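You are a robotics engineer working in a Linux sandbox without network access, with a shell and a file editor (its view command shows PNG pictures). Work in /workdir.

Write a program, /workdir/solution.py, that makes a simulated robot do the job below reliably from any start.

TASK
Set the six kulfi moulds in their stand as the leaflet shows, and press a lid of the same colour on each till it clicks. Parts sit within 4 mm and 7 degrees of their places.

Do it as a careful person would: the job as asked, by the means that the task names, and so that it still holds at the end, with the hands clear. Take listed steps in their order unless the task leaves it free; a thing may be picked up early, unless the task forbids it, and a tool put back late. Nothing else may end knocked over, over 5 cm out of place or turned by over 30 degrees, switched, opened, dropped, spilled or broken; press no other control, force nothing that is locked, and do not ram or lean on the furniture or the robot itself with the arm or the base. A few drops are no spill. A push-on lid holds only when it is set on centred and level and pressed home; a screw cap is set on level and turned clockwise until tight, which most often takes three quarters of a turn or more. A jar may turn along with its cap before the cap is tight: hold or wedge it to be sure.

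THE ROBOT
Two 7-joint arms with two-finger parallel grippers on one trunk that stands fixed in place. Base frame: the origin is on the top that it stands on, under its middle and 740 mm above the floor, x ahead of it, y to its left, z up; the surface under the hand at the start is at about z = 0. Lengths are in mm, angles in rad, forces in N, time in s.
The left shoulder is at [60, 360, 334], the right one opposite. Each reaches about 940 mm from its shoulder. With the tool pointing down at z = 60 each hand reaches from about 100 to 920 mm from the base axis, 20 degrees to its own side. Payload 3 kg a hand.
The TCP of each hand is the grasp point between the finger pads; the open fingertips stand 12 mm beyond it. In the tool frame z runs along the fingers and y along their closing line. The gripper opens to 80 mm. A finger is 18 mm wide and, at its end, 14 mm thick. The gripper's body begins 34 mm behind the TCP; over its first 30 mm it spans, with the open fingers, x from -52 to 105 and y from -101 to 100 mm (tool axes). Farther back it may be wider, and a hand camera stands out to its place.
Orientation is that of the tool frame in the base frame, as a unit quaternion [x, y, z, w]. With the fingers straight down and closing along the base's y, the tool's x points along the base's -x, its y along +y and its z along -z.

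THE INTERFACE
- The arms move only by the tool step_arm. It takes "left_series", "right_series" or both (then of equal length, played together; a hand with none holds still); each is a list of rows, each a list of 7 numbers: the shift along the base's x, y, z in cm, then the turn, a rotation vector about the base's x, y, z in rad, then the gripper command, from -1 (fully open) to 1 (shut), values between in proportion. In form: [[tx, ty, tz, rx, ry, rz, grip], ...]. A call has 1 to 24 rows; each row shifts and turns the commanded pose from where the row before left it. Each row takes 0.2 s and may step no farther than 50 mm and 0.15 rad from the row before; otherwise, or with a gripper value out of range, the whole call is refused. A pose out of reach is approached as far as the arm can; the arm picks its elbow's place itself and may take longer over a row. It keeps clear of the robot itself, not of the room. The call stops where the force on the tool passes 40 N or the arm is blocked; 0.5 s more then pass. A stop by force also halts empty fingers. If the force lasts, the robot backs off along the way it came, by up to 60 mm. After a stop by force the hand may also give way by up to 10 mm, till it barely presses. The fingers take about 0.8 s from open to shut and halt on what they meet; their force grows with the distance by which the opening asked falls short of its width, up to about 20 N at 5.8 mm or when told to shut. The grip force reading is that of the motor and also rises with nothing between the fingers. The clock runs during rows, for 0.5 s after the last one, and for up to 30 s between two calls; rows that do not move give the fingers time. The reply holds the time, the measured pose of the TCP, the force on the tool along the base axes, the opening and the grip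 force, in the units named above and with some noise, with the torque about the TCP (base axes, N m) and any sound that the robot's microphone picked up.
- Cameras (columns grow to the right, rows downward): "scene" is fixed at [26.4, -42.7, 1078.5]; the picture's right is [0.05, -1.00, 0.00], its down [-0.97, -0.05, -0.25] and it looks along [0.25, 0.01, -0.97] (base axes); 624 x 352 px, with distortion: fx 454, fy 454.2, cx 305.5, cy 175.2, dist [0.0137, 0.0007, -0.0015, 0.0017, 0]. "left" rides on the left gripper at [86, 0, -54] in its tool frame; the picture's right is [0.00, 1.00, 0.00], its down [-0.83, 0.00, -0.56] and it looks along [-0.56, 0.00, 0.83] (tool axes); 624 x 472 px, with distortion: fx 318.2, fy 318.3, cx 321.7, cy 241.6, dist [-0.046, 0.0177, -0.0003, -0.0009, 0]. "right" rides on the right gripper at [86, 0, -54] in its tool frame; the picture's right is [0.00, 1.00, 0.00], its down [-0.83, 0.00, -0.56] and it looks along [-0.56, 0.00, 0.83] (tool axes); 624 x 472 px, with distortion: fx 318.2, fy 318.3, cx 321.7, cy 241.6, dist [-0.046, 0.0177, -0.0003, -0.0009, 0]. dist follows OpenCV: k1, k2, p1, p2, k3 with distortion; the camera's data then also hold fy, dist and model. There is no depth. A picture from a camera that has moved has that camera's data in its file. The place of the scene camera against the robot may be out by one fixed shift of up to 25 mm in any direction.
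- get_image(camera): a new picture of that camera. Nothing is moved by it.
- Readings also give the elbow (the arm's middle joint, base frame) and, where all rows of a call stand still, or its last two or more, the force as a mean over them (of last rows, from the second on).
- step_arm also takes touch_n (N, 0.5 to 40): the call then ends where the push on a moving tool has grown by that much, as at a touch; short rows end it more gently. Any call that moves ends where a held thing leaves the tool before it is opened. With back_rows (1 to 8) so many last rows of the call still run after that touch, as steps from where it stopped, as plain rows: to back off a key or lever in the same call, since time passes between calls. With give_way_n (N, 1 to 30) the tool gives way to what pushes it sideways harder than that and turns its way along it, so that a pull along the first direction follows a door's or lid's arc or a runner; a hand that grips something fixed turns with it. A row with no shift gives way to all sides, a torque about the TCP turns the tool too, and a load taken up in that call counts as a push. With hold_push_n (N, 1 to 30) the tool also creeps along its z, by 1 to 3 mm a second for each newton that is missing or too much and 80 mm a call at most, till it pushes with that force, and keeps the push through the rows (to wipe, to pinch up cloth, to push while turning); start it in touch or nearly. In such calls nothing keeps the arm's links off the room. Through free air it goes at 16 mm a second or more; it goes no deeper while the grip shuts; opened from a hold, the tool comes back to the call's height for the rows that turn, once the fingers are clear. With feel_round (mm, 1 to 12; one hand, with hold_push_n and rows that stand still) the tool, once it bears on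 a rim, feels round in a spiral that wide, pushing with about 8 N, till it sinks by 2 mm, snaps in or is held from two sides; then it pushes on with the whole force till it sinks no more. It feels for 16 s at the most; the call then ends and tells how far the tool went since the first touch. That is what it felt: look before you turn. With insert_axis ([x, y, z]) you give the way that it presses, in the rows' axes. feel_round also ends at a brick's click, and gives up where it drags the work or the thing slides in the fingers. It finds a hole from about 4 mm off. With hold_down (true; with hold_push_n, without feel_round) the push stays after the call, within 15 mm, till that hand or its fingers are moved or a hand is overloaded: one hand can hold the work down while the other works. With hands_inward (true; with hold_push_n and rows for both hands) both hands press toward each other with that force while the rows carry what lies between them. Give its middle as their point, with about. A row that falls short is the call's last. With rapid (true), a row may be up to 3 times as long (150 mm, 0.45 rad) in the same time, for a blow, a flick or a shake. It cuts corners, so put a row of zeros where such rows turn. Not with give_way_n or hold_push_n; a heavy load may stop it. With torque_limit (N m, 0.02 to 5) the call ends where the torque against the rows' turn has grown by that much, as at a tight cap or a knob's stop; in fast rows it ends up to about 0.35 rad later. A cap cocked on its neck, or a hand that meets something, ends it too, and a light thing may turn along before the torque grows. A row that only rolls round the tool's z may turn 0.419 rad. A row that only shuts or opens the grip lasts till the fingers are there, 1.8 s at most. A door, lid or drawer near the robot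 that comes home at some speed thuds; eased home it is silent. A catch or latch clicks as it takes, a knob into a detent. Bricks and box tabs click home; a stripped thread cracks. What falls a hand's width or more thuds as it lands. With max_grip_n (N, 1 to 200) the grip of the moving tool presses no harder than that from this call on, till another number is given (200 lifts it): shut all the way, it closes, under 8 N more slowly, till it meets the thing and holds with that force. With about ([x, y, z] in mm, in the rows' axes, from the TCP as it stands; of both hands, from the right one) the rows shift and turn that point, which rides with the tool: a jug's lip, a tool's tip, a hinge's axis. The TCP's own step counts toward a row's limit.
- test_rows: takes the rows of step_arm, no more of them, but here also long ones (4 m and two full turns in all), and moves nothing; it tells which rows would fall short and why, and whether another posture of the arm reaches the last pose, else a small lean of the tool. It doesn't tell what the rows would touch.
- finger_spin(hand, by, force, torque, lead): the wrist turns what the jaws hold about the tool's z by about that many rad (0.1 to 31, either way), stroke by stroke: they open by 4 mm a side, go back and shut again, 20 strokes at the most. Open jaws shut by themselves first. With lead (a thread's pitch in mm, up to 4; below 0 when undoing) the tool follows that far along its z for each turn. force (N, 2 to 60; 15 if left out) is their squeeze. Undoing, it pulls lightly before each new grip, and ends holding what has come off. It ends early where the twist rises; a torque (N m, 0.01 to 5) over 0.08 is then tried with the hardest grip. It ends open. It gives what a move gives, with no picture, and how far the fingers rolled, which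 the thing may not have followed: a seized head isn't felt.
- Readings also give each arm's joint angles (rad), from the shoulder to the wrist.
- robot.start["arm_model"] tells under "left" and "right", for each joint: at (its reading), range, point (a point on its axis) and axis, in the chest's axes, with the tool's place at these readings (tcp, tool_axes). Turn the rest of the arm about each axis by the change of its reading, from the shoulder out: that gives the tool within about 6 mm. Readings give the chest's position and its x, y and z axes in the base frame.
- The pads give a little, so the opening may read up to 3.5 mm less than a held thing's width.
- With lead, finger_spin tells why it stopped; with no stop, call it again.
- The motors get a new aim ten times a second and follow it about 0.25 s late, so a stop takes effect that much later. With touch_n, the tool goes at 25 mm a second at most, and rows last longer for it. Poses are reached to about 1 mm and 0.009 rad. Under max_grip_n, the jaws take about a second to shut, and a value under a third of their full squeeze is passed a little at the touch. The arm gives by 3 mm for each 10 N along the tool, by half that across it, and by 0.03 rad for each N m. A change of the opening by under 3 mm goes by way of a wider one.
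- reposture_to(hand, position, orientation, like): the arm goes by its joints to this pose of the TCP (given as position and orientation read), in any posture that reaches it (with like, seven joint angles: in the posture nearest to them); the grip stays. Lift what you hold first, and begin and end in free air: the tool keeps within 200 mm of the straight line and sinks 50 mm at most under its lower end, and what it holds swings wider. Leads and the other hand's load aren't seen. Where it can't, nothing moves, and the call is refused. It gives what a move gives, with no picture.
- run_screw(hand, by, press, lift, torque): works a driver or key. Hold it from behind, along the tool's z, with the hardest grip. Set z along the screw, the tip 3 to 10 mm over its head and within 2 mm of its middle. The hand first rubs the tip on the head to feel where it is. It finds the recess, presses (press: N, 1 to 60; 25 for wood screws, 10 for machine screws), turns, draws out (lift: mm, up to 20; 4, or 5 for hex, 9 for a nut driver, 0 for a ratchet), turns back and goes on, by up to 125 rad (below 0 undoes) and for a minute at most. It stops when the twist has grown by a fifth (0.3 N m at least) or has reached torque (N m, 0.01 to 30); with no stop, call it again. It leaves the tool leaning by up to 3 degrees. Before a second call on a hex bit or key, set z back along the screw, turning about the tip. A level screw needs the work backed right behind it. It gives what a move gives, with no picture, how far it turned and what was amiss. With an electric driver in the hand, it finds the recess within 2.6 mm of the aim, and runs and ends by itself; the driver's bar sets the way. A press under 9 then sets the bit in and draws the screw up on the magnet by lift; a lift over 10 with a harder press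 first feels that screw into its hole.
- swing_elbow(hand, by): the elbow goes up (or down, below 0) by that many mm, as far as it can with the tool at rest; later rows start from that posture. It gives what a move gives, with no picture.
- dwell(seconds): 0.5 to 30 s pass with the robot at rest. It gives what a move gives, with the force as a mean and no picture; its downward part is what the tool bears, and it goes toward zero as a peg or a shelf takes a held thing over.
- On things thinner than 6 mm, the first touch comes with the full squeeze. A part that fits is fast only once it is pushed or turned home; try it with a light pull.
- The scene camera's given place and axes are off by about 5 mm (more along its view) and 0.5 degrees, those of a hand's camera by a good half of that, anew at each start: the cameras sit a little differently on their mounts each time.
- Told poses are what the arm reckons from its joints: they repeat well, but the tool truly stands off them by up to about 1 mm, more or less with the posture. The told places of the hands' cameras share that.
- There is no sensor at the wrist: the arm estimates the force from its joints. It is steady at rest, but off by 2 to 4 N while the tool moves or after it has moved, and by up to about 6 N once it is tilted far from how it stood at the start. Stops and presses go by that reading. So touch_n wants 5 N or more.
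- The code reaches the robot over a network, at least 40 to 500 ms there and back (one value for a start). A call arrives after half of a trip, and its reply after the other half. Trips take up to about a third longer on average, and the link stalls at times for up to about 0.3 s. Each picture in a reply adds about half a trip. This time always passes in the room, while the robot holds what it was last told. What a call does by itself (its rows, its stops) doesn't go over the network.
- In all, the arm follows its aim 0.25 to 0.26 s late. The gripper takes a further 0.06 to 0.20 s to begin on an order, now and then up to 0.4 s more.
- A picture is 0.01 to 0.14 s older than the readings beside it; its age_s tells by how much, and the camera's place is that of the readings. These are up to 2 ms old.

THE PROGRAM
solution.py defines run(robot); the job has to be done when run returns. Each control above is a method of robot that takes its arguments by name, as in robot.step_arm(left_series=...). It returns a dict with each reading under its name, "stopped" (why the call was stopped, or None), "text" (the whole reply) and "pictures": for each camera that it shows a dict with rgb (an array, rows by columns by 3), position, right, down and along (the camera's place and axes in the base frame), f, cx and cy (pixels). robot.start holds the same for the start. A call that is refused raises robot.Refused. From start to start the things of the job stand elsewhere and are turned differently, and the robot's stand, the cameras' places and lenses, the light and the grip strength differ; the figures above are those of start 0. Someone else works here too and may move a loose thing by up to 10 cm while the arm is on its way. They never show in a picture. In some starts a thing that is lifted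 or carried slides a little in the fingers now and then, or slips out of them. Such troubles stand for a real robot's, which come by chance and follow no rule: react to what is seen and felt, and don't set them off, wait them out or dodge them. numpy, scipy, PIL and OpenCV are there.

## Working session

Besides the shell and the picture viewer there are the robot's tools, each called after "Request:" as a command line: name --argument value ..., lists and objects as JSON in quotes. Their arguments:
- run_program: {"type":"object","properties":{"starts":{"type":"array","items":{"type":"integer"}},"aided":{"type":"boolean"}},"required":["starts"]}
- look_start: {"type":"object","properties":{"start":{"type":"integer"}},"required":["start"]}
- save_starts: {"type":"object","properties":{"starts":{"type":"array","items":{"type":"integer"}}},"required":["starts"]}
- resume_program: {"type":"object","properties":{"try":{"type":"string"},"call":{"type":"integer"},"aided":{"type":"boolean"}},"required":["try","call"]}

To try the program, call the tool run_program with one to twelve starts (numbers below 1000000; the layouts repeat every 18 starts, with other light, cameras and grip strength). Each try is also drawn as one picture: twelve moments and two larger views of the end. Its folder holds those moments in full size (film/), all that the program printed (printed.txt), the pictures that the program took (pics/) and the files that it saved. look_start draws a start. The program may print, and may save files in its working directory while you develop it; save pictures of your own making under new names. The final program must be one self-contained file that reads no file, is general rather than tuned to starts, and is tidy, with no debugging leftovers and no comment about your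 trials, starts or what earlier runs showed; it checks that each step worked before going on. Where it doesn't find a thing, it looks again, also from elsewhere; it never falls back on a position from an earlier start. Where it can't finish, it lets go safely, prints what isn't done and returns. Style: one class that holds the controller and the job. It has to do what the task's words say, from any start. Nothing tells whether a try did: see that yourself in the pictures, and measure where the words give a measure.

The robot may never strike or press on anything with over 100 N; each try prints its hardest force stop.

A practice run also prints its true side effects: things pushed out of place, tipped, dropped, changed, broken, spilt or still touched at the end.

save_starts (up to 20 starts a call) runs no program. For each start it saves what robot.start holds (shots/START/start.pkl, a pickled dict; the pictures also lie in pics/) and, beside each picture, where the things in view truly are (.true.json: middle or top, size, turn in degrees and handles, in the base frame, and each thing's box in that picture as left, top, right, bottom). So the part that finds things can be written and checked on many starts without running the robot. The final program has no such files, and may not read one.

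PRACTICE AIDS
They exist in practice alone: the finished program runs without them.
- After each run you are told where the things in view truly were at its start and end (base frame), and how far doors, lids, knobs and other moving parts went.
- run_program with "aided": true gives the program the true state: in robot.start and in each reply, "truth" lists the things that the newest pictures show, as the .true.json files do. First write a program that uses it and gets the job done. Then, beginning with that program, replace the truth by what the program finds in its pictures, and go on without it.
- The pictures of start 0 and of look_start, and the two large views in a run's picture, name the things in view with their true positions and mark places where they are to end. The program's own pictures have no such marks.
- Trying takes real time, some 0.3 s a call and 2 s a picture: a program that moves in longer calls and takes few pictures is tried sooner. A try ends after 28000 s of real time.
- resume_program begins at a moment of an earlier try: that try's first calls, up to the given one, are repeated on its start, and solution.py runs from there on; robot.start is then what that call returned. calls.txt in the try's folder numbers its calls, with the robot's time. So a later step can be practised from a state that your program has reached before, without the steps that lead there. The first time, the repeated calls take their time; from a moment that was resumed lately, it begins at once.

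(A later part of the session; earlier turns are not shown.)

Request:
run_program --starts '[116,117,118,119,120,121,122,123,124,125,126,127]'

```text
start 116: the program ran to its end; ended at 558 s after 272 calls; force stops 0; side effects: none; picture: runs/037_start116/film.png
truly, at the start (base frame, mm): kulfi stand middle [387.0, -7.0, 23.0], turned -84.0 degrees; yellow kulfi mould middle [384.0, 303.0, 43.0], turned 65.0 degrees; green kulfi mould middle [215.0, 133.0, 39.0], turned -41.0 degrees; pink kulfi mould middle [210.0, 15.0, 39.0], turned 105.0 degrees; pink kulfi mould middle [223.0, 390.0, 39.0], turned -109.0 degrees; green kulfi mould middle [358.0, 198.0, 43.0], turned -157.0 degrees; yellow kulfi mould middle [502.0, 399.0, 39.0], turned -43.0 degrees; yellow mould lid middle [519.0, -464.0, 8.0], turned -118.0 degrees; green mould lid middle [362.0, -342.0, 12.0], turned -147.0 degrees; pink mould lid middle [234.0, -253.0, 8.0], turned 166.0 degrees; pink mould lid middle [235.0, -352.0, 8.0], turned 58.0 degrees; green mould lid middle [281.0, -431.0, 8.0], turned 175.0 degrees; yellow mould lid middle [541.0, -318.0, 8.0], turned -127.0 degrees; kulfi leaflet middle [644.0, 44.0, 133.0], turned -87.0 degrees; small grey tray middle [360.0, -275.0, 7.0], turned -90.0 degrees; small black tray middle [360.0, 275.0, 7.0], turned -90.0 degrees
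truly, at the end (base frame, mm): kulfi stand middle [387.0, -7.0, 23.0], turned -84.0 degrees; yellow kulfi mould middle [415.0, 69.0, 46.0], turned -4.0 degrees; green kulfi mould middle [351.0, -11.0, 46.0], turned 167.0 degrees; pink kulfi mould middle [429.0, -74.0, 46.0], turned 135.0 degrees; pink kulfi mould middle [344.0, 62.0, 46.0], turned 105.0 degrees; green kulfi mould middle [422.0, -2.0, 46.0], turned 179.0 degrees; yellow kulfi mould middle [358.0, -82.0, 46.0], turned -129.0 degrees; yellow mould lid middle [358.0, -82.0, 82.0], turned -55.0 degrees; green mould lid middle [422.0, -2.0, 82.0], turned -142.0 degrees; pink mould lid middle [429.0, -74.0, 82.0], turned 124.0 degrees; pink mould lid middle [344.0, 62.0, 82.0], turned -178.0 degrees; green mould lid middle [351.0, -11.0, 82.0], turned -95.0 degrees; yellow mould lid middle [415.0, 69.0, 82.0], turned -66.0 degrees; teal t-shirt middle [369.0, -568.0, 32.0], its own corners (two of the hem, then the upper outer ends) [[365.0, -489.0, 1.0], [373.0, -561.0, 1.0], [271.0, -617.0, 1.0], [446.0, -513.0, 1.0]], the middle of its top edge [347.0, -652.0, 5.0], 20% lying open; red checked cloth middle [302.0, 570.0, 24.0], its own corners [[383.0, 573.0, 1.0], [331.0, 473.0, 1.0], [215.0, 457.0, 18.0], [347.0, 616.0, 1.0]], 21% lying open; yellow dishcloth middle [490.0, 556.0, 18.0], its own corners [[447.0, 566.0, 6.0], [490.0, 481.0, 1.0], [544.0, 589.0, 6.0], [499.0, 669.0, 2.0]], 25% lying open
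All six moulds are in the stand with their lids on.

start 117: the program ran to its end; ended at 466 s after 293 calls; force stops 0; side effects: none; picture: runs/037_start117/film.png
truly, at the start (base frame, mm): kulfi stand middle [257.0, 108.0, 23.0], turned -80.0 degrees; yellow kulfi mould middle [486.0, 24.0, 39.0], turned -66.0 degrees; green kulfi mould middle [225.0, 474.0, 39.0], turned -35.0 degrees; pink kulfi mould middle [416.0, 179.0, 39.0], turned -7.0 degrees; pink kulfi mould middle [435.0, 410.0, 43.0], turned 93.0 degrees; green kulfi mould middle [363.0, 391.0, 43.0], turned 31.0 degrees; yellow kulfi mould middle [348.0, 486.0, 43.0], turned 93.0 degrees; yellow mould lid middle [549.0, -354.0, 8.0], turned 77.0 degrees; green mould lid middle [217.0, -189.0, 8.0], turned -76.0 degrees; pink mould lid middle [567.0, -239.0, 8.0], turned 125.0 degrees; pink mould lid middle [413.0, -84.0, 12.0], turned -55.0 degrees; green mould lid middle [237.0, -102.0, 8.0], turned -11.0 degrees; yellow mould lid middle [215.0, -325.0, 8.0], turned 10.0 degrees; kulfi leaflet middle [641.0, 103.0, 133.0], turned -93.0 degrees; small grey tray middle [360.0, -175.0, 7.0], turned -90.0 degrees; small black tray middle [393.0, 408.0, 7.0], turned -87.0 degrees
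truly, at the end (base frame, mm): kulfi stand middle [257.0, 108.0, 23.0], turned -80.0 degrees; yellow kulfi mould middle [280.0, 185.0, 46.0], turned 21.0 degrees; green kulfi mould middle [221.0, 101.0, 46.0], turned -115.0 degrees; pink kulfi mould middle [304.0, 44.0, 46.0], turned -30.0 degrees; pink kulfi mould middle [208.0, 173.0, 46.0], turned 50.0 degrees; green kulfi mould middle [291.0, 114.0, 46.0], turned -55.0 degrees; yellow kulfi mould middle [234.0, 31.0, 46.0], turned 11.0 degrees; yellow mould lid middle [234.0, 31.0, 82.0], turned 143.0 degrees; green mould lid middle [221.0, 101.0, 82.0], turned 24.0 degrees; pink mould lid middle [208.0, 173.0, 82.0], turned -120.0 degrees; pink mould lid middle [304.0, 44.0, 82.0], turned 14.0 degrees; green mould lid middle [291.0, 114.0, 82.0], turned 143.0 degrees; yellow mould lid middle [280.0, 185.0, 82.0], turned -41.0 degrees; teal t-shirt middle [369.0, -468.0, 32.0], its own corners (two of the hem, then the upper outer ends) [[365.0, -389.0, 1.0], [373.0, -461.0, 1.0], [271.0, -517.0, 1.0], [446.0, -413.0, 1.0]], the middle of its top edge [347.0, -552.0, 5.0], 20% lying open; small black tray middle [393.0, 408.0, 7.0], turned -87.0 degrees; lid middle [690.0, -490.0, 126.0], turned -90.0 degrees
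All six moulds are in the stand with their lids on.

start 118: the program ran to its end; ended at 563 s after 330 calls; force stops 0; side effects: none; picture: runs/037_start118/film.png
truly, at the start (base frame, mm): kulfi stand middle [254.0, -127.0, 23.0], turned 161.0 degrees; yellow kulfi mould middle [319.0, 175.0, 43.0], turned 90.0 degrees; green kulfi mould middle [400.0, 106.0, 43.0], turned -148.0 degrees; pink kulfi mould middle [501.0, 169.0, 39.0], turned -175.0 degrees; pink kulfi mould middle [222.0, 243.0, 39.0], turned 68.0 degrees; green kulfi mould middle [226.0, 125.0, 39.0], turned 18.0 degrees; yellow kulfi mould middle [319.0, 254.0, 43.0], turned 90.0 degrees; yellow mould lid middle [438.0, -143.0, 8.0], turned -95.0 degrees; green mould lid middle [477.0, -259.0, 8.0], turned 89.0 degrees; pink mould lid middle [357.0, -427.0, 12.0], turned -40.0 degrees; pink mould lid middle [579.0, -435.0, 8.0], turned -155.0 degrees; green mould lid middle [222.0, -285.0, 8.0], turned -46.0 degrees; yellow mould lid middle [317.0, -290.0, 12.0], turned 104.0 degrees; kulfi leaflet middle [638.0, -118.0, 133.0], turned -83.0 degrees; stone mortar middle [700.0, -540.0, 45.0], turned -90.0 degrees; lid middle [690.0, -690.0, 126.0], turned -90.0 degrees
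truly, at the end (base frame, mm): kulfi stand middle [254.0, -127.0, 23.0], turned 161.0 degrees; yellow kulfi mould middle [197.0, -70.0, 46.0], turned -2.0 degrees; green kulfi mould middle [242.0, -160.0, 46.0], turned 162.0 degrees; pink kulfi mould middle [173.0, -137.0, 46.0], turned 138.0 degrees; pink kulfi mould middle [333.0, -117.0, 46.0], turned -41.0 degrees; green kulfi mould middle [267.0, -93.0, 46.0], turned -37.0 degrees; yellow kulfi mould middle [311.0, -184.0, 46.0], turned -16.0 degrees; yellow mould lid middle [311.0, -184.0, 82.0], turned 139.0 degrees; green mould lid middle [267.0, -93.0, 82.0], turned 101.0 degrees; pink mould lid middle [333.0, -117.0, 82.0], turned -48.0 degrees; pink mould lid middle [173.0, -137.0, 82.0], turned -132.0 degrees; green mould lid middle [242.0, -160.0, 82.0], turned 53.0 degrees; yellow mould lid middle [197.0, -70.0, 82.0], turned 178.0 degrees; red checked cloth middle [301.0, 470.0, 24.0], its own corners [[383.0, 473.0, 1.0], [331.0, 373.0, 1.0], [215.0, 357.0, 18.0], [347.0, 516.0, 1.0]], 21% lying open; yellow dishcloth middle [490.0, 456.0, 18.0], its own corners [[447.0, 466.0, 6.0], [490.0, 381.0, 1.0], [544.0, 489.0, 6.0], [499.0, 569.0, 2.0]], 25% lying open; small grey tray middle [360.0, -375.0, 7.0], turned -90.0 degrees
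At the lid of the front left hole: the pink lid isn't where it was.
All six moulds are in the stand with their lids on.

start 119: the program ran to its end; ended at 457 s after 280 calls; force stops 0; side effects: none; picture: runs/037_start119/film.png
truly, at the start (base frame, mm): kulfi stand middle [354.0, -63.0, 23.0], turned 27.0 degrees; yellow kulfi mould middle [217.0, 241.0, 39.0], turned 29.0 degrees; green kulfi mould middle [502.0, 296.0, 39.0], turned -119.0 degrees; pink kulfi mould middle [319.0, 146.0, 43.0], turned 90.0 degrees; pink kulfi mould middle [401.0, 300.0, 43.0], turned 158.0 degrees; green kulfi mould middle [401.0, 146.0, 43.0], turned 90.0 degrees; yellow kulfi mould middle [382.0, 215.0, 43.0], turned -136.0 degrees; yellow mould lid middle [353.0, -328.0, 12.0], turned 1.0 degrees; green mould lid middle [318.0, -243.0, 12.0], turned 90.0 degrees; pink mould lid middle [494.0, -326.0, 8.0], turned 146.0 degrees; pink mould lid middle [402.0, -243.0, 12.0], turned 90.0 degrees; green mould lid middle [216.0, -340.0, 8.0], turned -154.0 degrees; yellow mould lid middle [353.0, -480.0, 8.0], turned -99.0 degrees; kulfi leaflet middle [641.0, -6.0, 133.0], turned -84.0 degrees; stone mortar middle [700.0, -490.0, 45.0], turned -90.0 degrees; lid middle [690.0, -640.0, 126.0], turned -90.0 degrees
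truly, at the end (base frame, mm): kulfi stand middle [354.0, -63.0, 23.0], turned 26.0 degrees; yellow kulfi mould middle [274.0, -63.0, 46.0], turned -124.0 degrees; green kulfi mould middle [338.0, -32.0, 46.0], turned 147.0 degrees; pink kulfi mould middle [305.0, -128.0, 46.0], turned 7.0 degrees; pink kulfi mould middle [402.0, 2.0, 46.0], turned 152.0 degrees; green kulfi mould middle [370.0, -96.0, 46.0], turned -176.0 degrees; yellow kulfi mould middle [433.0, -64.0, 46.0], turned -26.0 degrees; yellow mould lid middle [433.0, -64.0, 82.0], turned 59.0 degrees; green mould lid middle [370.0, -96.0, 82.0], turned 31.0 degrees; pink mould lid middle [402.0, 2.0, 82.0], turned -138.0 degrees; pink mould lid middle [305.0, -128.0, 82.0], turned -166.0 degrees; green mould lid middle [338.0, -32.0, 82.0], turned -108.0 degrees; yellow mould lid middle [274.0, -63.0, 82.0], turned -65.0 degrees; red checked cloth middle [302.0, 520.0, 24.0], its own corners [[383.0, 523.0, 1.0], [331.0, 423.0, 1.0], [215.0, 407.0, 18.0], [347.0, 566.0, 1.0]], 21% lying open; yellow dishcloth middle [490.0, 506.0, 18.0], its own corners [[447.0, 516.0, 6.0], [490.0, 431.0, 1.0], [544.0, 539.0, 6.0], [499.0, 619.0, 2.0]], 25% lying open; small grey tray middle [360.0, -325.0, 7.0], turned -90.0 degrees
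All six moulds are in the stand with their lids on.

start 120: the program ran to its end; ended at 451 s after 266 calls; force stops 0; side effects: none; picture: runs/037_start120/film.png
truly, at the start (base frame, mm): kulfi stand middle [388.0, 7.0, 23.0], turned -82.0 degrees; yellow kulfi mould middle [318.0, 275.0, 43.0], turned 90.0 degrees; green kulfi mould middle [401.0, 354.0, 43.0], turned 90.0 degrees; pink kulfi mould middle [371.0, 205.0, 43.0], turned 138.0 degrees; pink kulfi mould middle [225.0, 248.0, 39.0], turned -104.0 degrees; green kulfi mould middle [220.0, 141.0, 39.0], turned -130.0 degrees; yellow kulfi mould middle [501.0, 377.0, 39.0], turned -134.0 degrees; yellow mould lid middle [242.0, -358.0, 8.0], turned -128.0 degrees; green mould lid middle [372.0, -179.0, 12.0], turned -146.0 degrees; pink mould lid middle [210.0, -255.0, 8.0], turned 47.0 degrees; pink mould lid middle [208.0, -89.0, 8.0], turned 130.0 degrees; green mould lid middle [524.0, -386.0, 8.0], turned 42.0 degrees; yellow mould lid middle [356.0, -288.0, 12.0], turned -33.0 degrees; stone mortar middle [700.0, -440.0, 45.0], turned -90.0 degrees; kulfi leaflet middle [633.0, -102.0, 133.0], turned -89.0 degrees; lid middle [690.0, -590.0, 126.0], turned -90.0 degrees
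truly, at the end (base frame, mm): kulfi stand middle [388.0, 7.0, 23.0], turned -82.0 degrees; yellow kulfi mould middle [414.0, 82.0, 46.0], turned -169.0 degrees; green kulfi mould middle [352.0, 3.0, 46.0], turned 59.0 degrees; pink kulfi mould middle [432.0, -60.0, 46.0], turned 119.0 degrees; pink kulfi mould middle [344.0, 72.0, 46.0], turned 91.0 degrees; green kulfi mould middle [423.0, 11.0, 46.0], turned -34.0 degrees; yellow kulfi mould middle [363.0, -70.0, 46.0], turned 83.0 degrees; yellow mould lid middle [363.0, -70.0, 82.0], turned 8.0 degrees; green mould lid middle [423.0, 11.0, 82.0], turned 179.0 degrees; pink mould lid middle [344.0, 72.0, 82.0], turned 144.0 degrees; pink mould lid middle [432.0, -60.0, 82.0], turned 149.0 degrees; green mould lid middle [352.0, 3.0, 82.0], turned 83.0 degrees; yellow mould lid middle [414.0, 82.0, 82.0], turned 9.0 degrees; teal t-shirt middle [370.0, -568.0, 32.0], its own corners (two of the hem, then the upper outer ends) [[365.0, -489.0, 1.0], [373.0, -561.0, 1.0], [271.0, -617.0, 1.0], [447.0, -513.0, 1.0]], the middle of its top edge [347.0, -652.0, 5.0], 20% lying open; red checked cloth middle [301.0, 570.0, 24.0], its own corners [[383.0, 573.0, 1.0], [331.0, 473.0, 1.0], [215.0, 457.0, 18.0], [347.0, 616.0, 1.0]], 21% lying open; yellow dishcloth middle [490.0, 556.0, 18.0], its own corners [[447.0, 566.0, 6.0], [489.0, 481.0, 1.0], [544.0, 589.0, 6.0], [499.0, 669.0, 2.0]], 25% lying open
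All six moulds are in the stand with their lids on.

start 121: the program ran to its end; ended at 647 s after 345 calls; force stops 0; side effects: none; picture: runs/037_start121/film.png
truly, at the start (base frame, mm): kulfi stand middle [358.0, -7.0, 23.0], turned -95.0 degrees; green kulfi mould middle [401.0, 354.0, 43.0], turned 90.0 degrees; pink kulfi mould middle [316.0, 221.0, 43.0], turned -149.0 degrees; pink kulfi mould middle [401.0, 275.0, 43.0], turned 90.0 degrees; green kulfi mould middle [504.0, 326.0, 39.0], turned 28.0 degrees; yellow mould lid middle [567.0, -428.0, 8.0], turned 104.0 degrees; green mould lid middle [214.0, -145.0, 8.0], turned 57.0 degrees; pink mould lid middle [228.0, -319.0, 8.0], turned -101.0 degrees; pink mould lid middle [413.0, -183.0, 12.0], turned 139.0 degrees; green mould lid middle [234.0, -412.0, 8.0], turned 34.0 degrees; yellow mould lid middle [366.0, -270.0, 12.0], turned 118.0 degrees; kulfi leaflet middle [660.0, -9.0, 133.0], turned -88.0 degrees; stone mortar middle [700.0, -440.0, 45.0], turned -90.0 degrees; lid middle [690.0, -590.0, 126.0], turned -90.0 degrees; small grey tray middle [360.0, -275.0, 7.0], turned -90.0 degrees; pickle crock middle [690.0, -590.0, 61.0], turned -90.0 degrees
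truly, at the end (base frame, mm): kulfi stand middle [358.0, -7.0, 23.0], turned -95.0 degrees; yellow kulfi mould middle [400.0, 61.0, 46.0], turned 180.0 degrees; green kulfi mould middle [321.0, -2.0, 46.0], turned -44.0 degrees; pink kulfi mould middle [388.0, -80.0, 46.0], turned -128.0 degrees; pink kulfi mould middle [328.0, 69.0, 46.0], turned 79.0 degrees; green kulfi mould middle [394.0, -10.0, 46.0], turned -20.0 degrees; yellow kulfi mould middle [316.0, -74.0, 46.0], turned 77.0 degrees; yellow mould lid middle [316.0, -74.0, 82.0], turned 142.0 degrees; green mould lid middle [394.0, -10.0, 82.0], turned -11.0 degrees; pink mould lid middle [328.0, 69.0, 82.0], turned 28.0 degrees; pink mould lid middle [388.0, -80.0, 82.0], turned 80.0 degrees; green mould lid middle [321.0, -2.0, 82.0], turned 148.0 degrees; yellow mould lid middle [400.0, 61.0, 82.0], turned 149.0 degrees; teal t-shirt middle [369.0, -568.0, 32.0], its own corners (two of the hem, then the upper outer ends) [[365.0, -489.0, 1.0], [373.0, -561.0, 1.0], [271.0, -617.0, 1.0], [446.0, -513.0, 1.0]], the middle of its top edge [347.0, -652.0, 5.0], 20% lying open; red checked cloth middle [302.0, 570.0, 24.0], its own corners [[383.0, 573.0, 1.0], [331.0, 473.0, 1.0], [215.0, 457.0, 18.0], [347.0, 616.0, 1.0]], 21% lying open; yellow dishcloth middle [490.0, 556.0, 18.0], its own corners [[447.0, 566.0, 6.0], [490.0, 481.0, 1.0], [544.0, 589.0, 6.0], [499.0, 669.0, 2.0]], 25% lying open
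At the mould of the back right hole: the left hand didn't arrive: stopped in row 5 (left hand): the force on the tool changed by as much as was asked; the commanded pose now lies on the row's line, as far along as the tool got.
At the mould of the front left hole: the left hand didn't arrive: stopped in row 5 (left hand): the held thing left the tool; the commanded pose is now the measured one.
All six moulds are in the stand with their lids on.

start 122: the program ran to its end; ended at 456 s after 292 calls; force stops 0; side effects: none; picture: runs/037_start122/film.png
truly, at the start (base frame, mm): kulfi stand middle [351.0, -82.0, 23.0], turned -2.0 degrees; yellow kulfi mould middle [499.0, 203.0, 39.0], turned 9.0 degrees; green kulfi mould middle [507.0, 286.0, 39.0], turned 161.0 degrees; pink kulfi mould middle [319.0, 96.0, 43.0], turned 90.0 degrees; pink kulfi mould middle [401.0, 175.0, 43.0], turned 90.0 degrees; green kulfi mould middle [401.0, 96.0, 43.0], turned 90.0 degrees; yellow kulfi mould middle [319.0, 254.0, 43.0], turned 90.0 degrees; yellow mould lid middle [402.0, -457.0, 12.0], turned 90.0 degrees; green mould lid middle [549.0, -485.0, 8.0], turned 66.0 degrees; pink mould lid middle [402.0, -375.0, 12.0], turned 90.0 degrees; pink mould lid middle [402.0, -293.0, 12.0], turned 90.0 degrees; green mould lid middle [230.0, -322.0, 8.0], turned -153.0 degrees; yellow mould lid middle [224.0, -232.0, 8.0], turned -60.0 degrees; small grey tray middle [360.0, -375.0, 7.0], turned -90.0 degrees; kulfi leaflet middle [627.0, -54.0, 133.0], turned -87.0 degrees; stone mortar middle [700.0, -540.0, 45.0], turned -90.0 degrees
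truly, at the end (base frame, mm): kulfi stand middle [351.0, -82.0, 23.0], turned -2.0 degrees; yellow kulfi mould middle [422.0, -121.0, 46.0], turned 46.0 degrees; green kulfi mould middle [351.0, -46.0, 46.0], turned 157.0 degrees; pink kulfi mould middle [279.0, -116.0, 46.0], turned 25.0 degrees; pink kulfi mould middle [423.0, -48.0, 46.0], turned 73.0 degrees; green kulfi mould middle [350.0, -119.0, 46.0], turned 160.0 degrees; yellow kulfi mould middle [280.0, -45.0, 46.0], turned -91.0 degrees; yellow mould lid middle [280.0, -45.0, 82.0], turned -145.0 degrees; green mould lid middle [351.0, -46.0, 82.0], turned 33.0 degrees; pink mould lid middle [423.0, -48.0, 82.0], turned 130.0 degrees; pink mould lid middle [279.0, -116.0, 82.0], turned 178.0 degrees; green mould lid middle [350.0, -119.0, 82.0], turned -23.0 degrees; yellow mould lid middle [422.0, -121.0, 82.0], turned -23.0 degrees; red checked cloth middle [302.0, 470.0, 24.0], its own corners [[383.0, 473.0, 1.0], [331.0, 373.0, 1.0], [215.0, 357.0, 18.0], [347.0, 516.0, 1.0]], 21% lying open; yellow dishcloth middle [490.0, 456.0, 18.0], its own corners [[447.0, 466.0, 6.0], [490.0, 381.0, 1.0], [544.0, 489.0, 6.0], [499.0, 569.0, 2.0]], 25% lying open; small grey tray middle [360.0, -375.0, 7.0], turned -90.0 degrees
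All six moulds are in the stand with their lids on.

start 123: the program ran to its end; ended at 564 s after 305 calls; force stops 0; side effects: none; picture: runs/037_start123/film.png
truly, at the start (base frame, mm): kulfi stand middle [373.0, -94.0, 23.0], turned -99.0 degrees; yellow kulfi mould middle [331.0, 126.0, 43.0], turned 62.0 degrees; green kulfi mould middle [215.0, 103.0, 39.0], turned 97.0 degrees; pink kulfi mould middle [181.0, -156.0, 39.0], turned 99.0 degrees; pink kulfi mould middle [501.0, 168.0, 39.0], turned 164.0 degrees; green kulfi mould middle [407.0, 98.0, 43.0], turned 92.0 degrees; yellow kulfi mould middle [409.0, 185.0, 43.0], turned -119.0 degrees; yellow mould lid middle [327.0, -341.0, 12.0], turned 155.0 degrees; green mould lid middle [416.0, -285.0, 12.0], turned -65.0 degrees; pink mould lid middle [422.0, -376.0, 12.0], turned -102.0 degrees; pink mould lid middle [305.0, -427.0, 12.0], turned 160.0 degrees; green mould lid middle [532.0, -544.0, 8.0], turned -174.0 degrees; yellow mould lid middle [589.0, -387.0, 8.0], turned -99.0 degrees; kulfi leaflet middle [612.0, -94.0, 133.0], turned -85.0 degrees; small grey tray middle [360.0, -375.0, 7.0], turned -90.0 degrees; small black tray middle [363.0, 176.0, 7.0], turned -88.0 degrees
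truly, at the end (base frame, mm): kulfi stand middle [373.0, -94.0, 23.0], turned -99.0 degrees; yellow kulfi mould middle [327.0, -161.0, 46.0], turned -68.0 degrees; green kulfi mould middle [337.0, -90.0, 46.0], turned -71.0 degrees; pink kulfi mould middle [397.0, -171.0, 46.0], turned 47.0 degrees; pink kulfi mould middle [347.0, -17.0, 46.0], turned 151.0 degrees; green kulfi mould middle [409.0, -100.0, 46.0], turned 49.0 degrees; yellow kulfi mould middle [420.0, -28.0, 46.0], turned 154.0 degrees; yellow mould lid middle [420.0, -28.0, 82.0], turned -83.0 degrees; green mould lid middle [409.0, -100.0, 82.0], turned -119.0 degrees; pink mould lid middle [397.0, -171.0, 82.0], turned -74.0 degrees; pink mould lid middle [347.0, -17.0, 82.0], turned -80.0 degrees; green mould lid middle [337.0, -90.0, 82.0], turned -121.0 degrees; yellow mould lid middle [327.0, -161.0, 82.0], turned -63.0 degrees; red checked cloth middle [302.0, 470.0, 24.0], its own corners [[383.0, 473.0, 1.0], [331.0, 373.0, 1.0], [215.0, 357.0, 18.0], [347.0, 516.0, 1.0]], 21% lying open; yellow dishcloth middle [490.0, 456.0, 18.0], its own corners [[447.0, 466.0, 6.0], [490.0, 381.0, 1.0], [544.0, 489.0, 6.0], [499.0, 569.0, 2.0]], 25% lying open; small grey tray middle [360.0, -375.0, 7.0], turned -90.0 degrees
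At the mould of the back left hole: the left hand didn't arrive: stopped in row 5 (left hand): the force on the tool changed by as much as was asked; the commanded pose now lies on the row's line, as far along as the tool got.
All six moulds are in the stand with their lids on.

start 124: the program ran to its end; ended at 827 s after 499 calls; force stops 0; side effects: none; picture: runs/037_start124/film.png
truly, at the start (base frame, mm): kulfi stand middle [284.0, 89.0, 23.0], turned 149.0 degrees; yellow kulfi mould middle [492.0, 397.0, 39.0], turned 98.0 degrees; green kulfi mould middle [407.0, 421.0, 43.0], turned -47.0 degrees; pink kulfi mould middle [464.0, 169.0, 39.0], turned -25.0 degrees; pink kulfi mould middle [344.0, 319.0, 43.0], turned 83.0 degrees; green kulfi mould middle [222.0, 486.0, 39.0], turned -114.0 degrees; yellow kulfi mould middle [318.0, 441.0, 43.0], turned 128.0 degrees; yellow mould lid middle [372.0, -253.0, 12.0], turned 166.0 degrees; green mould lid middle [385.0, -164.0, 12.0], turned 84.0 degrees; pink mould lid middle [440.0, -331.0, 8.0], turned -5.0 degrees; pink mould lid middle [402.0, -93.0, 12.0], turned 90.0 degrees; green mould lid middle [516.0, -235.0, 8.0], turned -83.0 degrees; yellow mould lid middle [229.0, -326.0, 8.0], turned 45.0 degrees; kulfi leaflet middle [619.0, 127.0, 133.0], turned -94.0 degrees; small grey tray middle [360.0, -175.0, 7.0], turned -90.0 degrees; stone mortar middle [700.0, -340.0, 45.0], turned -90.0 degrees
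truly, at the end (base frame, mm): kulfi stand middle [284.0, 89.0, 23.0], turned 149.0 degrees; yellow kulfi mould middle [327.0, 21.0, 46.0], turned -34.0 degrees; green kulfi mould middle [301.0, 120.0, 46.0], turned -91.0 degrees; pink kulfi mould middle [363.0, 82.0, 46.0], turned -47.0 degrees; pink kulfi mould middle [204.0, 94.0, 46.0], turned -67.0 degrees; green kulfi mould middle [265.0, 58.0, 46.0], turned 158.0 degrees; yellow kulfi mould middle [241.0, 156.0, 46.0], turned 139.0 degrees; yellow mould lid middle [241.0, 156.0, 82.0], turned -14.0 degrees; green mould lid middle [301.0, 120.0, 82.0], turned 137.0 degrees; pink mould lid middle [204.0, 94.0, 82.0], turned -173.0 degrees; pink mould lid middle [363.0, 82.0, 82.0], turned -14.0 degrees; green mould lid middle [265.0, 58.0, 82.0], turned -39.0 degrees; yellow mould lid middle [327.0, 21.0, 82.0], turned -16.0 degrees; teal t-shirt middle [369.0, -468.0, 32.0], its own corners (two of the hem, then the upper outer ends) [[365.0, -389.0, 1.0], [373.0, -461.0, 1.0], [271.0, -517.0, 1.0], [446.0, -413.0, 1.0]], the middle of its top edge [347.0, -552.0, 5.0], 20% lying open; small black tray middle [360.0, 375.0, 7.0], turned -90.0 degrees; lid middle [690.0, -490.0, 126.0], turned -90.0 degrees
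At the mould of the front right hole: the left hand didn't arrive: stopped in row 5 (left hand): the held thing left the tool; the commanded pose is now the measured one.
At the mould of the front right hole: no loose yellow mould could be taken where it lay.
At the mould of the front right hole: the mould won't go into its place.
At the lid of the front middle hole: the green lid isn't where it was.
All six moulds are in the stand with their lids on.

start 125: the program ran to its end; ended at 491 s after 274 calls; force stops 0; side effects: none; picture: runs/037_start125/film.png
truly, at the start (base frame, mm): kulfi stand middle [381.0, -29.0, 23.0], turned -89.0 degrees; yellow kulfi mould middle [387.0, 188.0, 43.0], turned 175.0 degrees; green kulfi mould middle [516.0, 317.0, 39.0], turned -160.0 degrees; pink kulfi mould middle [228.0, 34.0, 39.0], turned -116.0 degrees; pink kulfi mould middle [391.0, 310.0, 43.0], turned -115.0 degrees; green kulfi mould middle [495.0, 229.0, 39.0], turned 145.0 degrees; yellow kulfi mould middle [319.0, 304.0, 43.0], turned 90.0 degrees; yellow mould lid middle [214.0, -396.0, 8.0], turned -55.0 degrees; green mould lid middle [403.0, -240.0, 12.0], turned 45.0 degrees; pink mould lid middle [331.0, -421.0, 12.0], turned 75.0 degrees; pink mould lid middle [567.0, -346.0, 8.0], turned 147.0 degrees; green mould lid middle [220.0, -190.0, 8.0], turned 82.0 degrees; yellow mould lid middle [318.0, -262.0, 12.0], turned -89.0 degrees; kulfi leaflet middle [588.0, -74.0, 133.0], turned -85.0 degrees; small grey tray middle [360.0, -325.0, 7.0], turned -90.0 degrees; stone mortar middle [700.0, -490.0, 45.0], turned -90.0 degrees
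truly, at the end (base frame, mm): kulfi stand middle [381.0, -29.0, 23.0], turned -89.0 degrees; yellow kulfi mould middle [415.0, 43.0, 46.0], turned -96.0 degrees; green kulfi mould middle [344.0, -28.0, 46.0], turned -174.0 degrees; pink kulfi mould middle [417.0, -99.0, 46.0], turned -78.0 degrees; pink kulfi mould middle [342.0, 43.0, 46.0], turned -164.0 degrees; green kulfi mould middle [417.0, -30.0, 46.0], turned -114.0 degrees; yellow kulfi mould middle [347.0, -101.0, 46.0], turned -67.0 degrees; yellow mould lid middle [347.0, -101.0, 82.0], turned 117.0 degrees; green mould lid middle [417.0, -30.0, 82.0], turned -142.0 degrees; pink mould lid middle [342.0, 43.0, 82.0], turned 130.0 degrees; pink mould lid middle [417.0, -99.0, 82.0], turned 123.0 degrees; green mould lid middle [344.0, -28.0, 82.0], turned -169.0 degrees; yellow mould lid middle [415.0, 43.0, 82.0], turned 59.0 degrees; red checked cloth middle [302.0, 520.0, 24.0], its own corners [[383.0, 523.0, 1.0], [331.0, 423.0, 1.0], [215.0, 407.0, 18.0], [347.0, 566.0, 1.0]], 21% lying open; yellow dishcloth middle [490.0, 506.0, 18.0], its own corners [[447.0, 516.0, 6.0], [490.0, 431.0, 1.0], [544.0, 539.0, 6.0], [499.0, 619.0, 2.0]], 25% lying open; small grey tray middle [360.0, -325.0, 7.0], turned -90.0 degrees
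All six moulds are in the stand with their lids on.

start 126: the program ran to its end; ended at 611 s after 348 calls; force stops 0; side effects: none; picture: runs/037_start126/film.png
truly, at the start (base frame, mm): kulfi stand middle [319.0, 2.0, 23.0], turned 47.0 degrees; yellow kulfi mould middle [318.0, 275.0, 43.0], turned 90.0 degrees; green kulfi mould middle [342.0, 342.0, 43.0], turned 140.0 degrees; pink kulfi mould middle [319.0, 196.0, 43.0], turned 90.0 degrees; pink kulfi mould middle [401.0, 275.0, 43.0], turned 90.0 degrees; green kulfi mould middle [221.0, 291.0, 39.0], turned 15.0 degrees; yellow kulfi mould middle [501.0, 396.0, 39.0], turned 105.0 degrees; yellow mould lid middle [571.0, -349.0, 8.0], turned -152.0 degrees; green mould lid middle [535.0, -271.0, 8.0], turned -93.0 degrees; pink mould lid middle [241.0, -303.0, 8.0], turned -11.0 degrees; pink mould lid middle [364.0, -434.0, 8.0], turned 90.0 degrees; green mould lid middle [365.0, -253.0, 12.0], turned -84.0 degrees; yellow mould lid middle [211.0, -183.0, 8.0], turned -158.0 degrees; kulfi leaflet middle [615.0, -3.0, 133.0], turned -102.0 degrees; stone mortar middle [700.0, -440.0, 45.0], turned -90.0 degrees; small black tray middle [360.0, 275.0, 7.0], turned -90.0 degrees
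truly, at the end (base frame, mm): kulfi stand middle [319.0, 2.0, 23.0], turned 47.0 degrees; yellow kulfi mould middle [394.0, 29.0, 46.0], turned 35.0 degrees; green kulfi mould middle [293.0, 28.0, 46.0], turned 175.0 degrees; pink kulfi mould middle [295.0, -76.0, 46.0], turned 108.0 degrees; pink kulfi mould middle [343.0, 80.0, 46.0], turned 15.0 degrees; green kulfi mould middle [344.0, -24.0, 46.0], turned -46.0 degrees; yellow kulfi mould middle [242.0, -26.0, 46.0], turned -30.0 degrees; yellow mould lid middle [242.0, -26.0, 82.0], turned -141.0 degrees; green mould lid middle [293.0, 28.0, 82.0], turned -173.0 degrees; pink mould lid middle [295.0, -76.0, 82.0], turned 79.0 degrees; pink mould lid middle [343.0, 80.0, 82.0], turned 177.0 degrees; green mould lid middle [344.0, -24.0, 82.0], turned -24.0 degrees; yellow mould lid middle [394.0, 29.0, 82.0], turned 151.0 degrees; teal t-shirt middle [370.0, -568.0, 32.0], its own corners (two of the hem, then the upper outer ends) [[365.0, -489.0, 1.0], [373.0, -561.0, 1.0], [271.0, -617.0, 1.0], [447.0, -513.0, 1.0]], the middle of its top edge [347.0, -652.0, 5.0], 20% lying open; red checked cloth middle [301.0, 570.0, 24.0], its own corners [[383.0, 573.0, 1.0], [331.0, 473.0, 1.0], [215.0, 457.0, 18.0], [347.0, 616.0, 1.0]], 21% lying open; yellow dishcloth middle [490.0, 556.0, 18.0], its own corners [[447.0, 566.0, 6.0], [489.0, 481.0, 1.0], [544.0, 589.0, 6.0], [499.0, 669.0, 2.0]], 25% lying open
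At the mould of the back middle hole: the right hand didn't arrive: stopped in row 5 (right hand): the force on the tool changed by as much as was asked; the commanded pose now lies on the row's line, as far along as the tool got.
At the lid of the front left hole: the right hand didn't arrive: out of reach.
All six moulds are in the stand with their lids on.

start 127: the program ran to its end; ended at 756 s after 385 calls; force stops 0; side effects: none; picture: runs/037_start127/film.png
truly, at the start (base frame, mm): kulfi stand middle [389.0, 16.0, 23.0], turned -91.0 degrees; yellow kulfi mould middle [215.0, 383.0, 39.0], turned -100.0 degrees; green kulfi mould middle [370.0, 325.0, 43.0], turned 19.0 degrees; pink kulfi mould middle [211.0, 99.0, 39.0], turned 57.0 degrees; pink kulfi mould middle [216.0, 246.0, 39.0], turned 11.0 degrees; green kulfi mould middle [405.0, 219.0, 43.0], turned -54.0 degrees; yellow kulfi mould middle [501.0, 288.0, 39.0], turned 1.0 degrees; yellow mould lid middle [402.0, -357.0, 12.0], turned 90.0 degrees; green mould lid middle [225.0, -312.0, 8.0], turned -80.0 degrees; pink mould lid middle [213.0, -102.0, 8.0], turned -23.0 degrees; pink mould lid middle [575.0, -278.0, 8.0], turned 108.0 degrees; green mould lid middle [382.0, -254.0, 12.0], turned 157.0 degrees; yellow mould lid middle [222.0, -185.0, 8.0], turned 162.0 degrees; kulfi leaflet middle [583.0, 28.0, 133.0], turned -88.0 degrees; stone mortar middle [700.0, -440.0, 45.0], turned -90.0 degrees; small grey tray middle [360.0, -275.0, 7.0], turned -90.0 degrees
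truly, at the end (base frame, mm): kulfi stand middle [389.0, 16.0, 23.0], turned -91.0 degrees; yellow kulfi mould middle [352.0, -56.0, 46.0], turned 95.0 degrees; green kulfi mould middle [353.0, 16.0, 46.0], turned 145.0 degrees; pink kulfi mould middle [423.0, -55.0, 46.0], turned 108.0 degrees; pink kulfi mould middle [353.0, 89.0, 46.0], turned 102.0 degrees; green kulfi mould middle [423.0, 15.0, 46.0], turned 12.0 degrees; yellow kulfi mould middle [424.0, 89.0, 46.0], turned 15.0 degrees; yellow mould lid middle [352.0, -56.0, 82.0], turned -145.0 degrees; green mould lid middle [353.0, 16.0, 82.0], turned 53.0 degrees; pink mould lid middle [423.0, -55.0, 82.0], turned 87.0 degrees; pink mould lid middle [353.0, 89.0, 82.0], turned 64.0 degrees; green mould lid middle [423.0, 15.0, 82.0], turned -75.0 degrees; yellow mould lid middle [424.0, 89.0, 82.0], turned -97.0 degrees; teal t-shirt middle [369.0, -568.0, 32.0], its own corners (two of the hem, then the upper outer ends) [[365.0, -489.0, 1.0], [373.0, -561.0, 1.0], [271.0, -617.0, 1.0], [446.0, -513.0, 1.0]], the middle of its top edge [347.0, -652.0, 5.0], 20% lying open; red checked cloth middle [302.0, 570.0, 24.0], its own corners [[383.0, 573.0, 1.0], [331.0, 473.0, 1.0], [215.0, 457.0, 18.0], [347.0, 616.0, 1.0]], 21% lying open; yellow dishcloth middle [490.0, 556.0, 18.0], its own corners [[447.0, 566.0, 6.0], [490.0, 481.0, 1.0], [544.0, 589.0, 6.0], [499.0, 669.0, 2.0]], 25% lying open
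At the mould of the front middle hole: the left hand didn't arrive: stopped in row 5 (left hand): the held thing left the tool; the commanded pose is now the measured one.
At the mould of the front left hole: the left hand didn't arrive: stopped in row 5 (left hand): the held thing left the tool; the commanded pose is now the measured one.
At the lid of the back middle hole: the green lid isn't where it was.
All six moulds are in the stand with their lids on.
```

```bash
cd /workdir && cmp solution.py final_v3.py && echo same && wc -l solution.py && cat chk.py && ls && ls tries 2>/dev/null | tail -30
```

```text
same
1464 solution.py
import numpy as np
D={104:((351,-82,-2),'y421,-120 g351,-46 p277,-115 p425,-48 g349,-119 y281,-45'),
105:((373,-94,-99),'y419,-29 g338,-90 p397,-172 p348,-17 g409,-100 y326,-160'),
106:((284,89,149),'y327,20 g302,121 p364,84 p204,97 g265,58 y241,158'),
107:((381,-29,-89),'y416,43 g344,-28 p417,-100 p344,44 g418,-27 y346,-102'),
108:((319,1,47),'y393,28 g291,26 p296,-75 p343,79 g344,-23 y243,-26'),
109:((389,16,-91),'y351,-57 g354,16 p423,-56 p353,89 g424,15 y424,88'),
110:((365,-44,-85),'y396,31 g328,-48 p408,-112 p323,25 g402,-40 y337,-119'),
111:((262,-57,-1),'y334,-93 g263,-21 p190,-92 p335,-22 g262,-93 y191,-20'),
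112:((392,-102,-87),'y425,-28 g355,-104 p353,-31 p432,-173 g429,-100 y361,-175'),
113:((374,-117,-87),'y406,-44 g409,-116 p413,-188 p334,-46 g338,-119 y341,-191'),
114:((360,-100,-90),'y396,-27 g325,-101 p396,-172 p324,-28 g396,-99 y324,-172'),
115:((264,11,172),'y198,56 g260,-24 p340,37 p188,-16 g268,47 y331,-33')}
want={(72,36):'p',(0,36):'g',(-72,36):'y',(72,-36):'y',(0,-36):'g',(-72,-36):'p'}
for s,((x,y,a),t) in D.items():
    a=np.radians(a); R=np.array([[np.cos(a),-np.sin(a)],[np.sin(a),np.cos(a)]]); e=[];ok=True
    for m in t.split():
        p=(np.array(m[1:].split(','),float)-(x,y))@R; h=min(want,key=lambda h:np.linalg.norm(p-h)); e.append(np.linalg.norm(p-h)); ok&=want[h]==m[0]
    print(s,'pattern',ok,'worst offset %.1f'%max(e))
__pycache__
base.py
build.sh
chk.py
debug_tail.py
diag.py
diag2.py
diag3.py
drop_tail.py
ed.py
err0.pkl
exp_tail.py
final_v1.py
final_v2.py
final_v3.py
geo.py
lay.py
mont.py
nr.py
off.py
pics
res_tail.py
runs
shots
solution.py
src
src_v1
src_v2
src_v3
src_v4
start0
surv.py
t1.py
t10.py
t11.py
t12.py
t13.py
t14.py
t15.py
t2.py
t20.py
t21.py
t22.py
t23.py
t24.py
t3.py
t30.py
t31.py
t32.py
t33.py
t34.py
t35.py
t36.py
t37.py
t38.py
t4.py
t40.py
t41.py
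t42.py
t43.py
t44.py
t45.py
t46.py
t47.py
t48.py
t5.py
t50.py
t51.py
t52.py
t53.py
t54.py
t55.py
t56.py
t57.py
t58.py
t59.py
t6.py
t60.py
t61.py
t62.py
t7.py
t70.py
t8.py
t9.py
v
x1.py
```

```bash
cd /workdir && ls runs | tail -30; d=$(ls -d runs/*037* | head -20); echo "$d"; for x in $d; do ls $x | head -20; done | head -60
```

```text
032_start206
032_start207
032_start208
033_start205
034_start93
035_start206
036_start104
036_start105
036_start106
036_start107
036_start108
036_start109
036_start110
036_start111
036_start112
036_start113
036_start114
036_start115
037_start116
037_start117
037_start118
037_start119
037_start120
037_start121
037_start122
037_start123
037_start124
037_start125
037_start126
037_start127
runs/037_start116
runs/037_start117
runs/037_start118
runs/037_start119
runs/037_start120
runs/037_start121
runs/037_start122
runs/037_start123
runs/037_start124
runs/037_start125
runs/037_start126
runs/037_start127
calls.txt
film
film.png
pics
printed.txt
solution.py
calls.txt
film
film.png
pics
printed.txt
solution.py
calls.txt
film
film.png
pics
printed.txt
solution.py
calls.txt
film
film.png
pics
printed.txt
solution.py
calls.txt
film
film.png
pics
printed.txt
solution.py
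calls.txt
film
film.png
pics
printed.txt
solution.py
calls.txt
film
film.png
pics
printed.txt
solution.py
calls.txt
film
film.png
pics
printed.txt
solution.py
calls.txt
film
film.png
pics
printed.txt
solution.py
calls.txt
film
film.png
pics
printed.txt
solution.py
```

```bash
cd /workdir && for s in $(seq 116 127); do echo "== $s"; cmp runs/037_start$s/solution.py solution.py; cat runs/037_start$s/printed.txt | cut -c1-400; done
```

```text
== 116
All six moulds are in the stand with their lids on.
== 117
All six moulds are in the stand with their lids on.
== 118
At the lid of the front left hole: the pink lid isn't where it was.
All six moulds are in the stand with their lids on.
== 119
All six moulds are in the stand with their lids on.
== 120
All six moulds are in the stand with their lids on.
== 121
At the mould of the back right hole: the left hand didn't arrive: stopped in row 5 (left hand): the force on the tool changed by as much as was asked; the commanded pose now lies on the row's line, as far along as the tool got.
At the mould of the front left hole: the left hand didn't arrive: stopped in row 5 (left hand): the held thing left the tool; the commanded pose is now the measured one.
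All six moulds are in the stand with their lids on.
== 122
All six moulds are in the stand with their lids on.
== 123
At the mould of the back left hole: the left hand didn't arrive: stopped in row 5 (left hand): the force on the tool changed by as much as was asked; the commanded pose now lies on the row's line, as far along as the tool got.
All six moulds are in the stand with their lids on.
== 124
At the mould of the front right hole: the left hand didn't arrive: stopped in row 5 (left hand): the held thing left the tool; the commanded pose is now the measured one.
At the mould of the front right hole: no loose yellow mould could be taken where it lay.
At the mould of the front right hole: the mould won't go into its place.
At the lid of the front middle hole: the green lid isn't where it was.
All six moulds are in the stand with their lids on.
== 125
All six moulds are in the stand with their lids on.
== 126
At the mould of the back middle hole: the right hand didn't arrive: stopped in row 5 (right hand): the force on the tool changed by as much as was asked; the commanded pose now lies on the row's line, as far along as the tool got.
At the lid of the front left hole: the right hand didn't arrive: out of reach.
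All six moulds are in the stand with their lids on.
== 127
At the mould of the front middle hole: the left hand didn't arrive: stopped in row 5 (left hand): the held thing left the tool; the commanded pose is now the measured one.
At the mould of the front left hole: the left hand didn't arrive: stopped in row 5 (left hand): the held thing left the tool; the commanded pose is now the measured one.
At the lid of the back middle hole: the green lid isn't where it was.
All six moulds are in the stand with their lids on.
```

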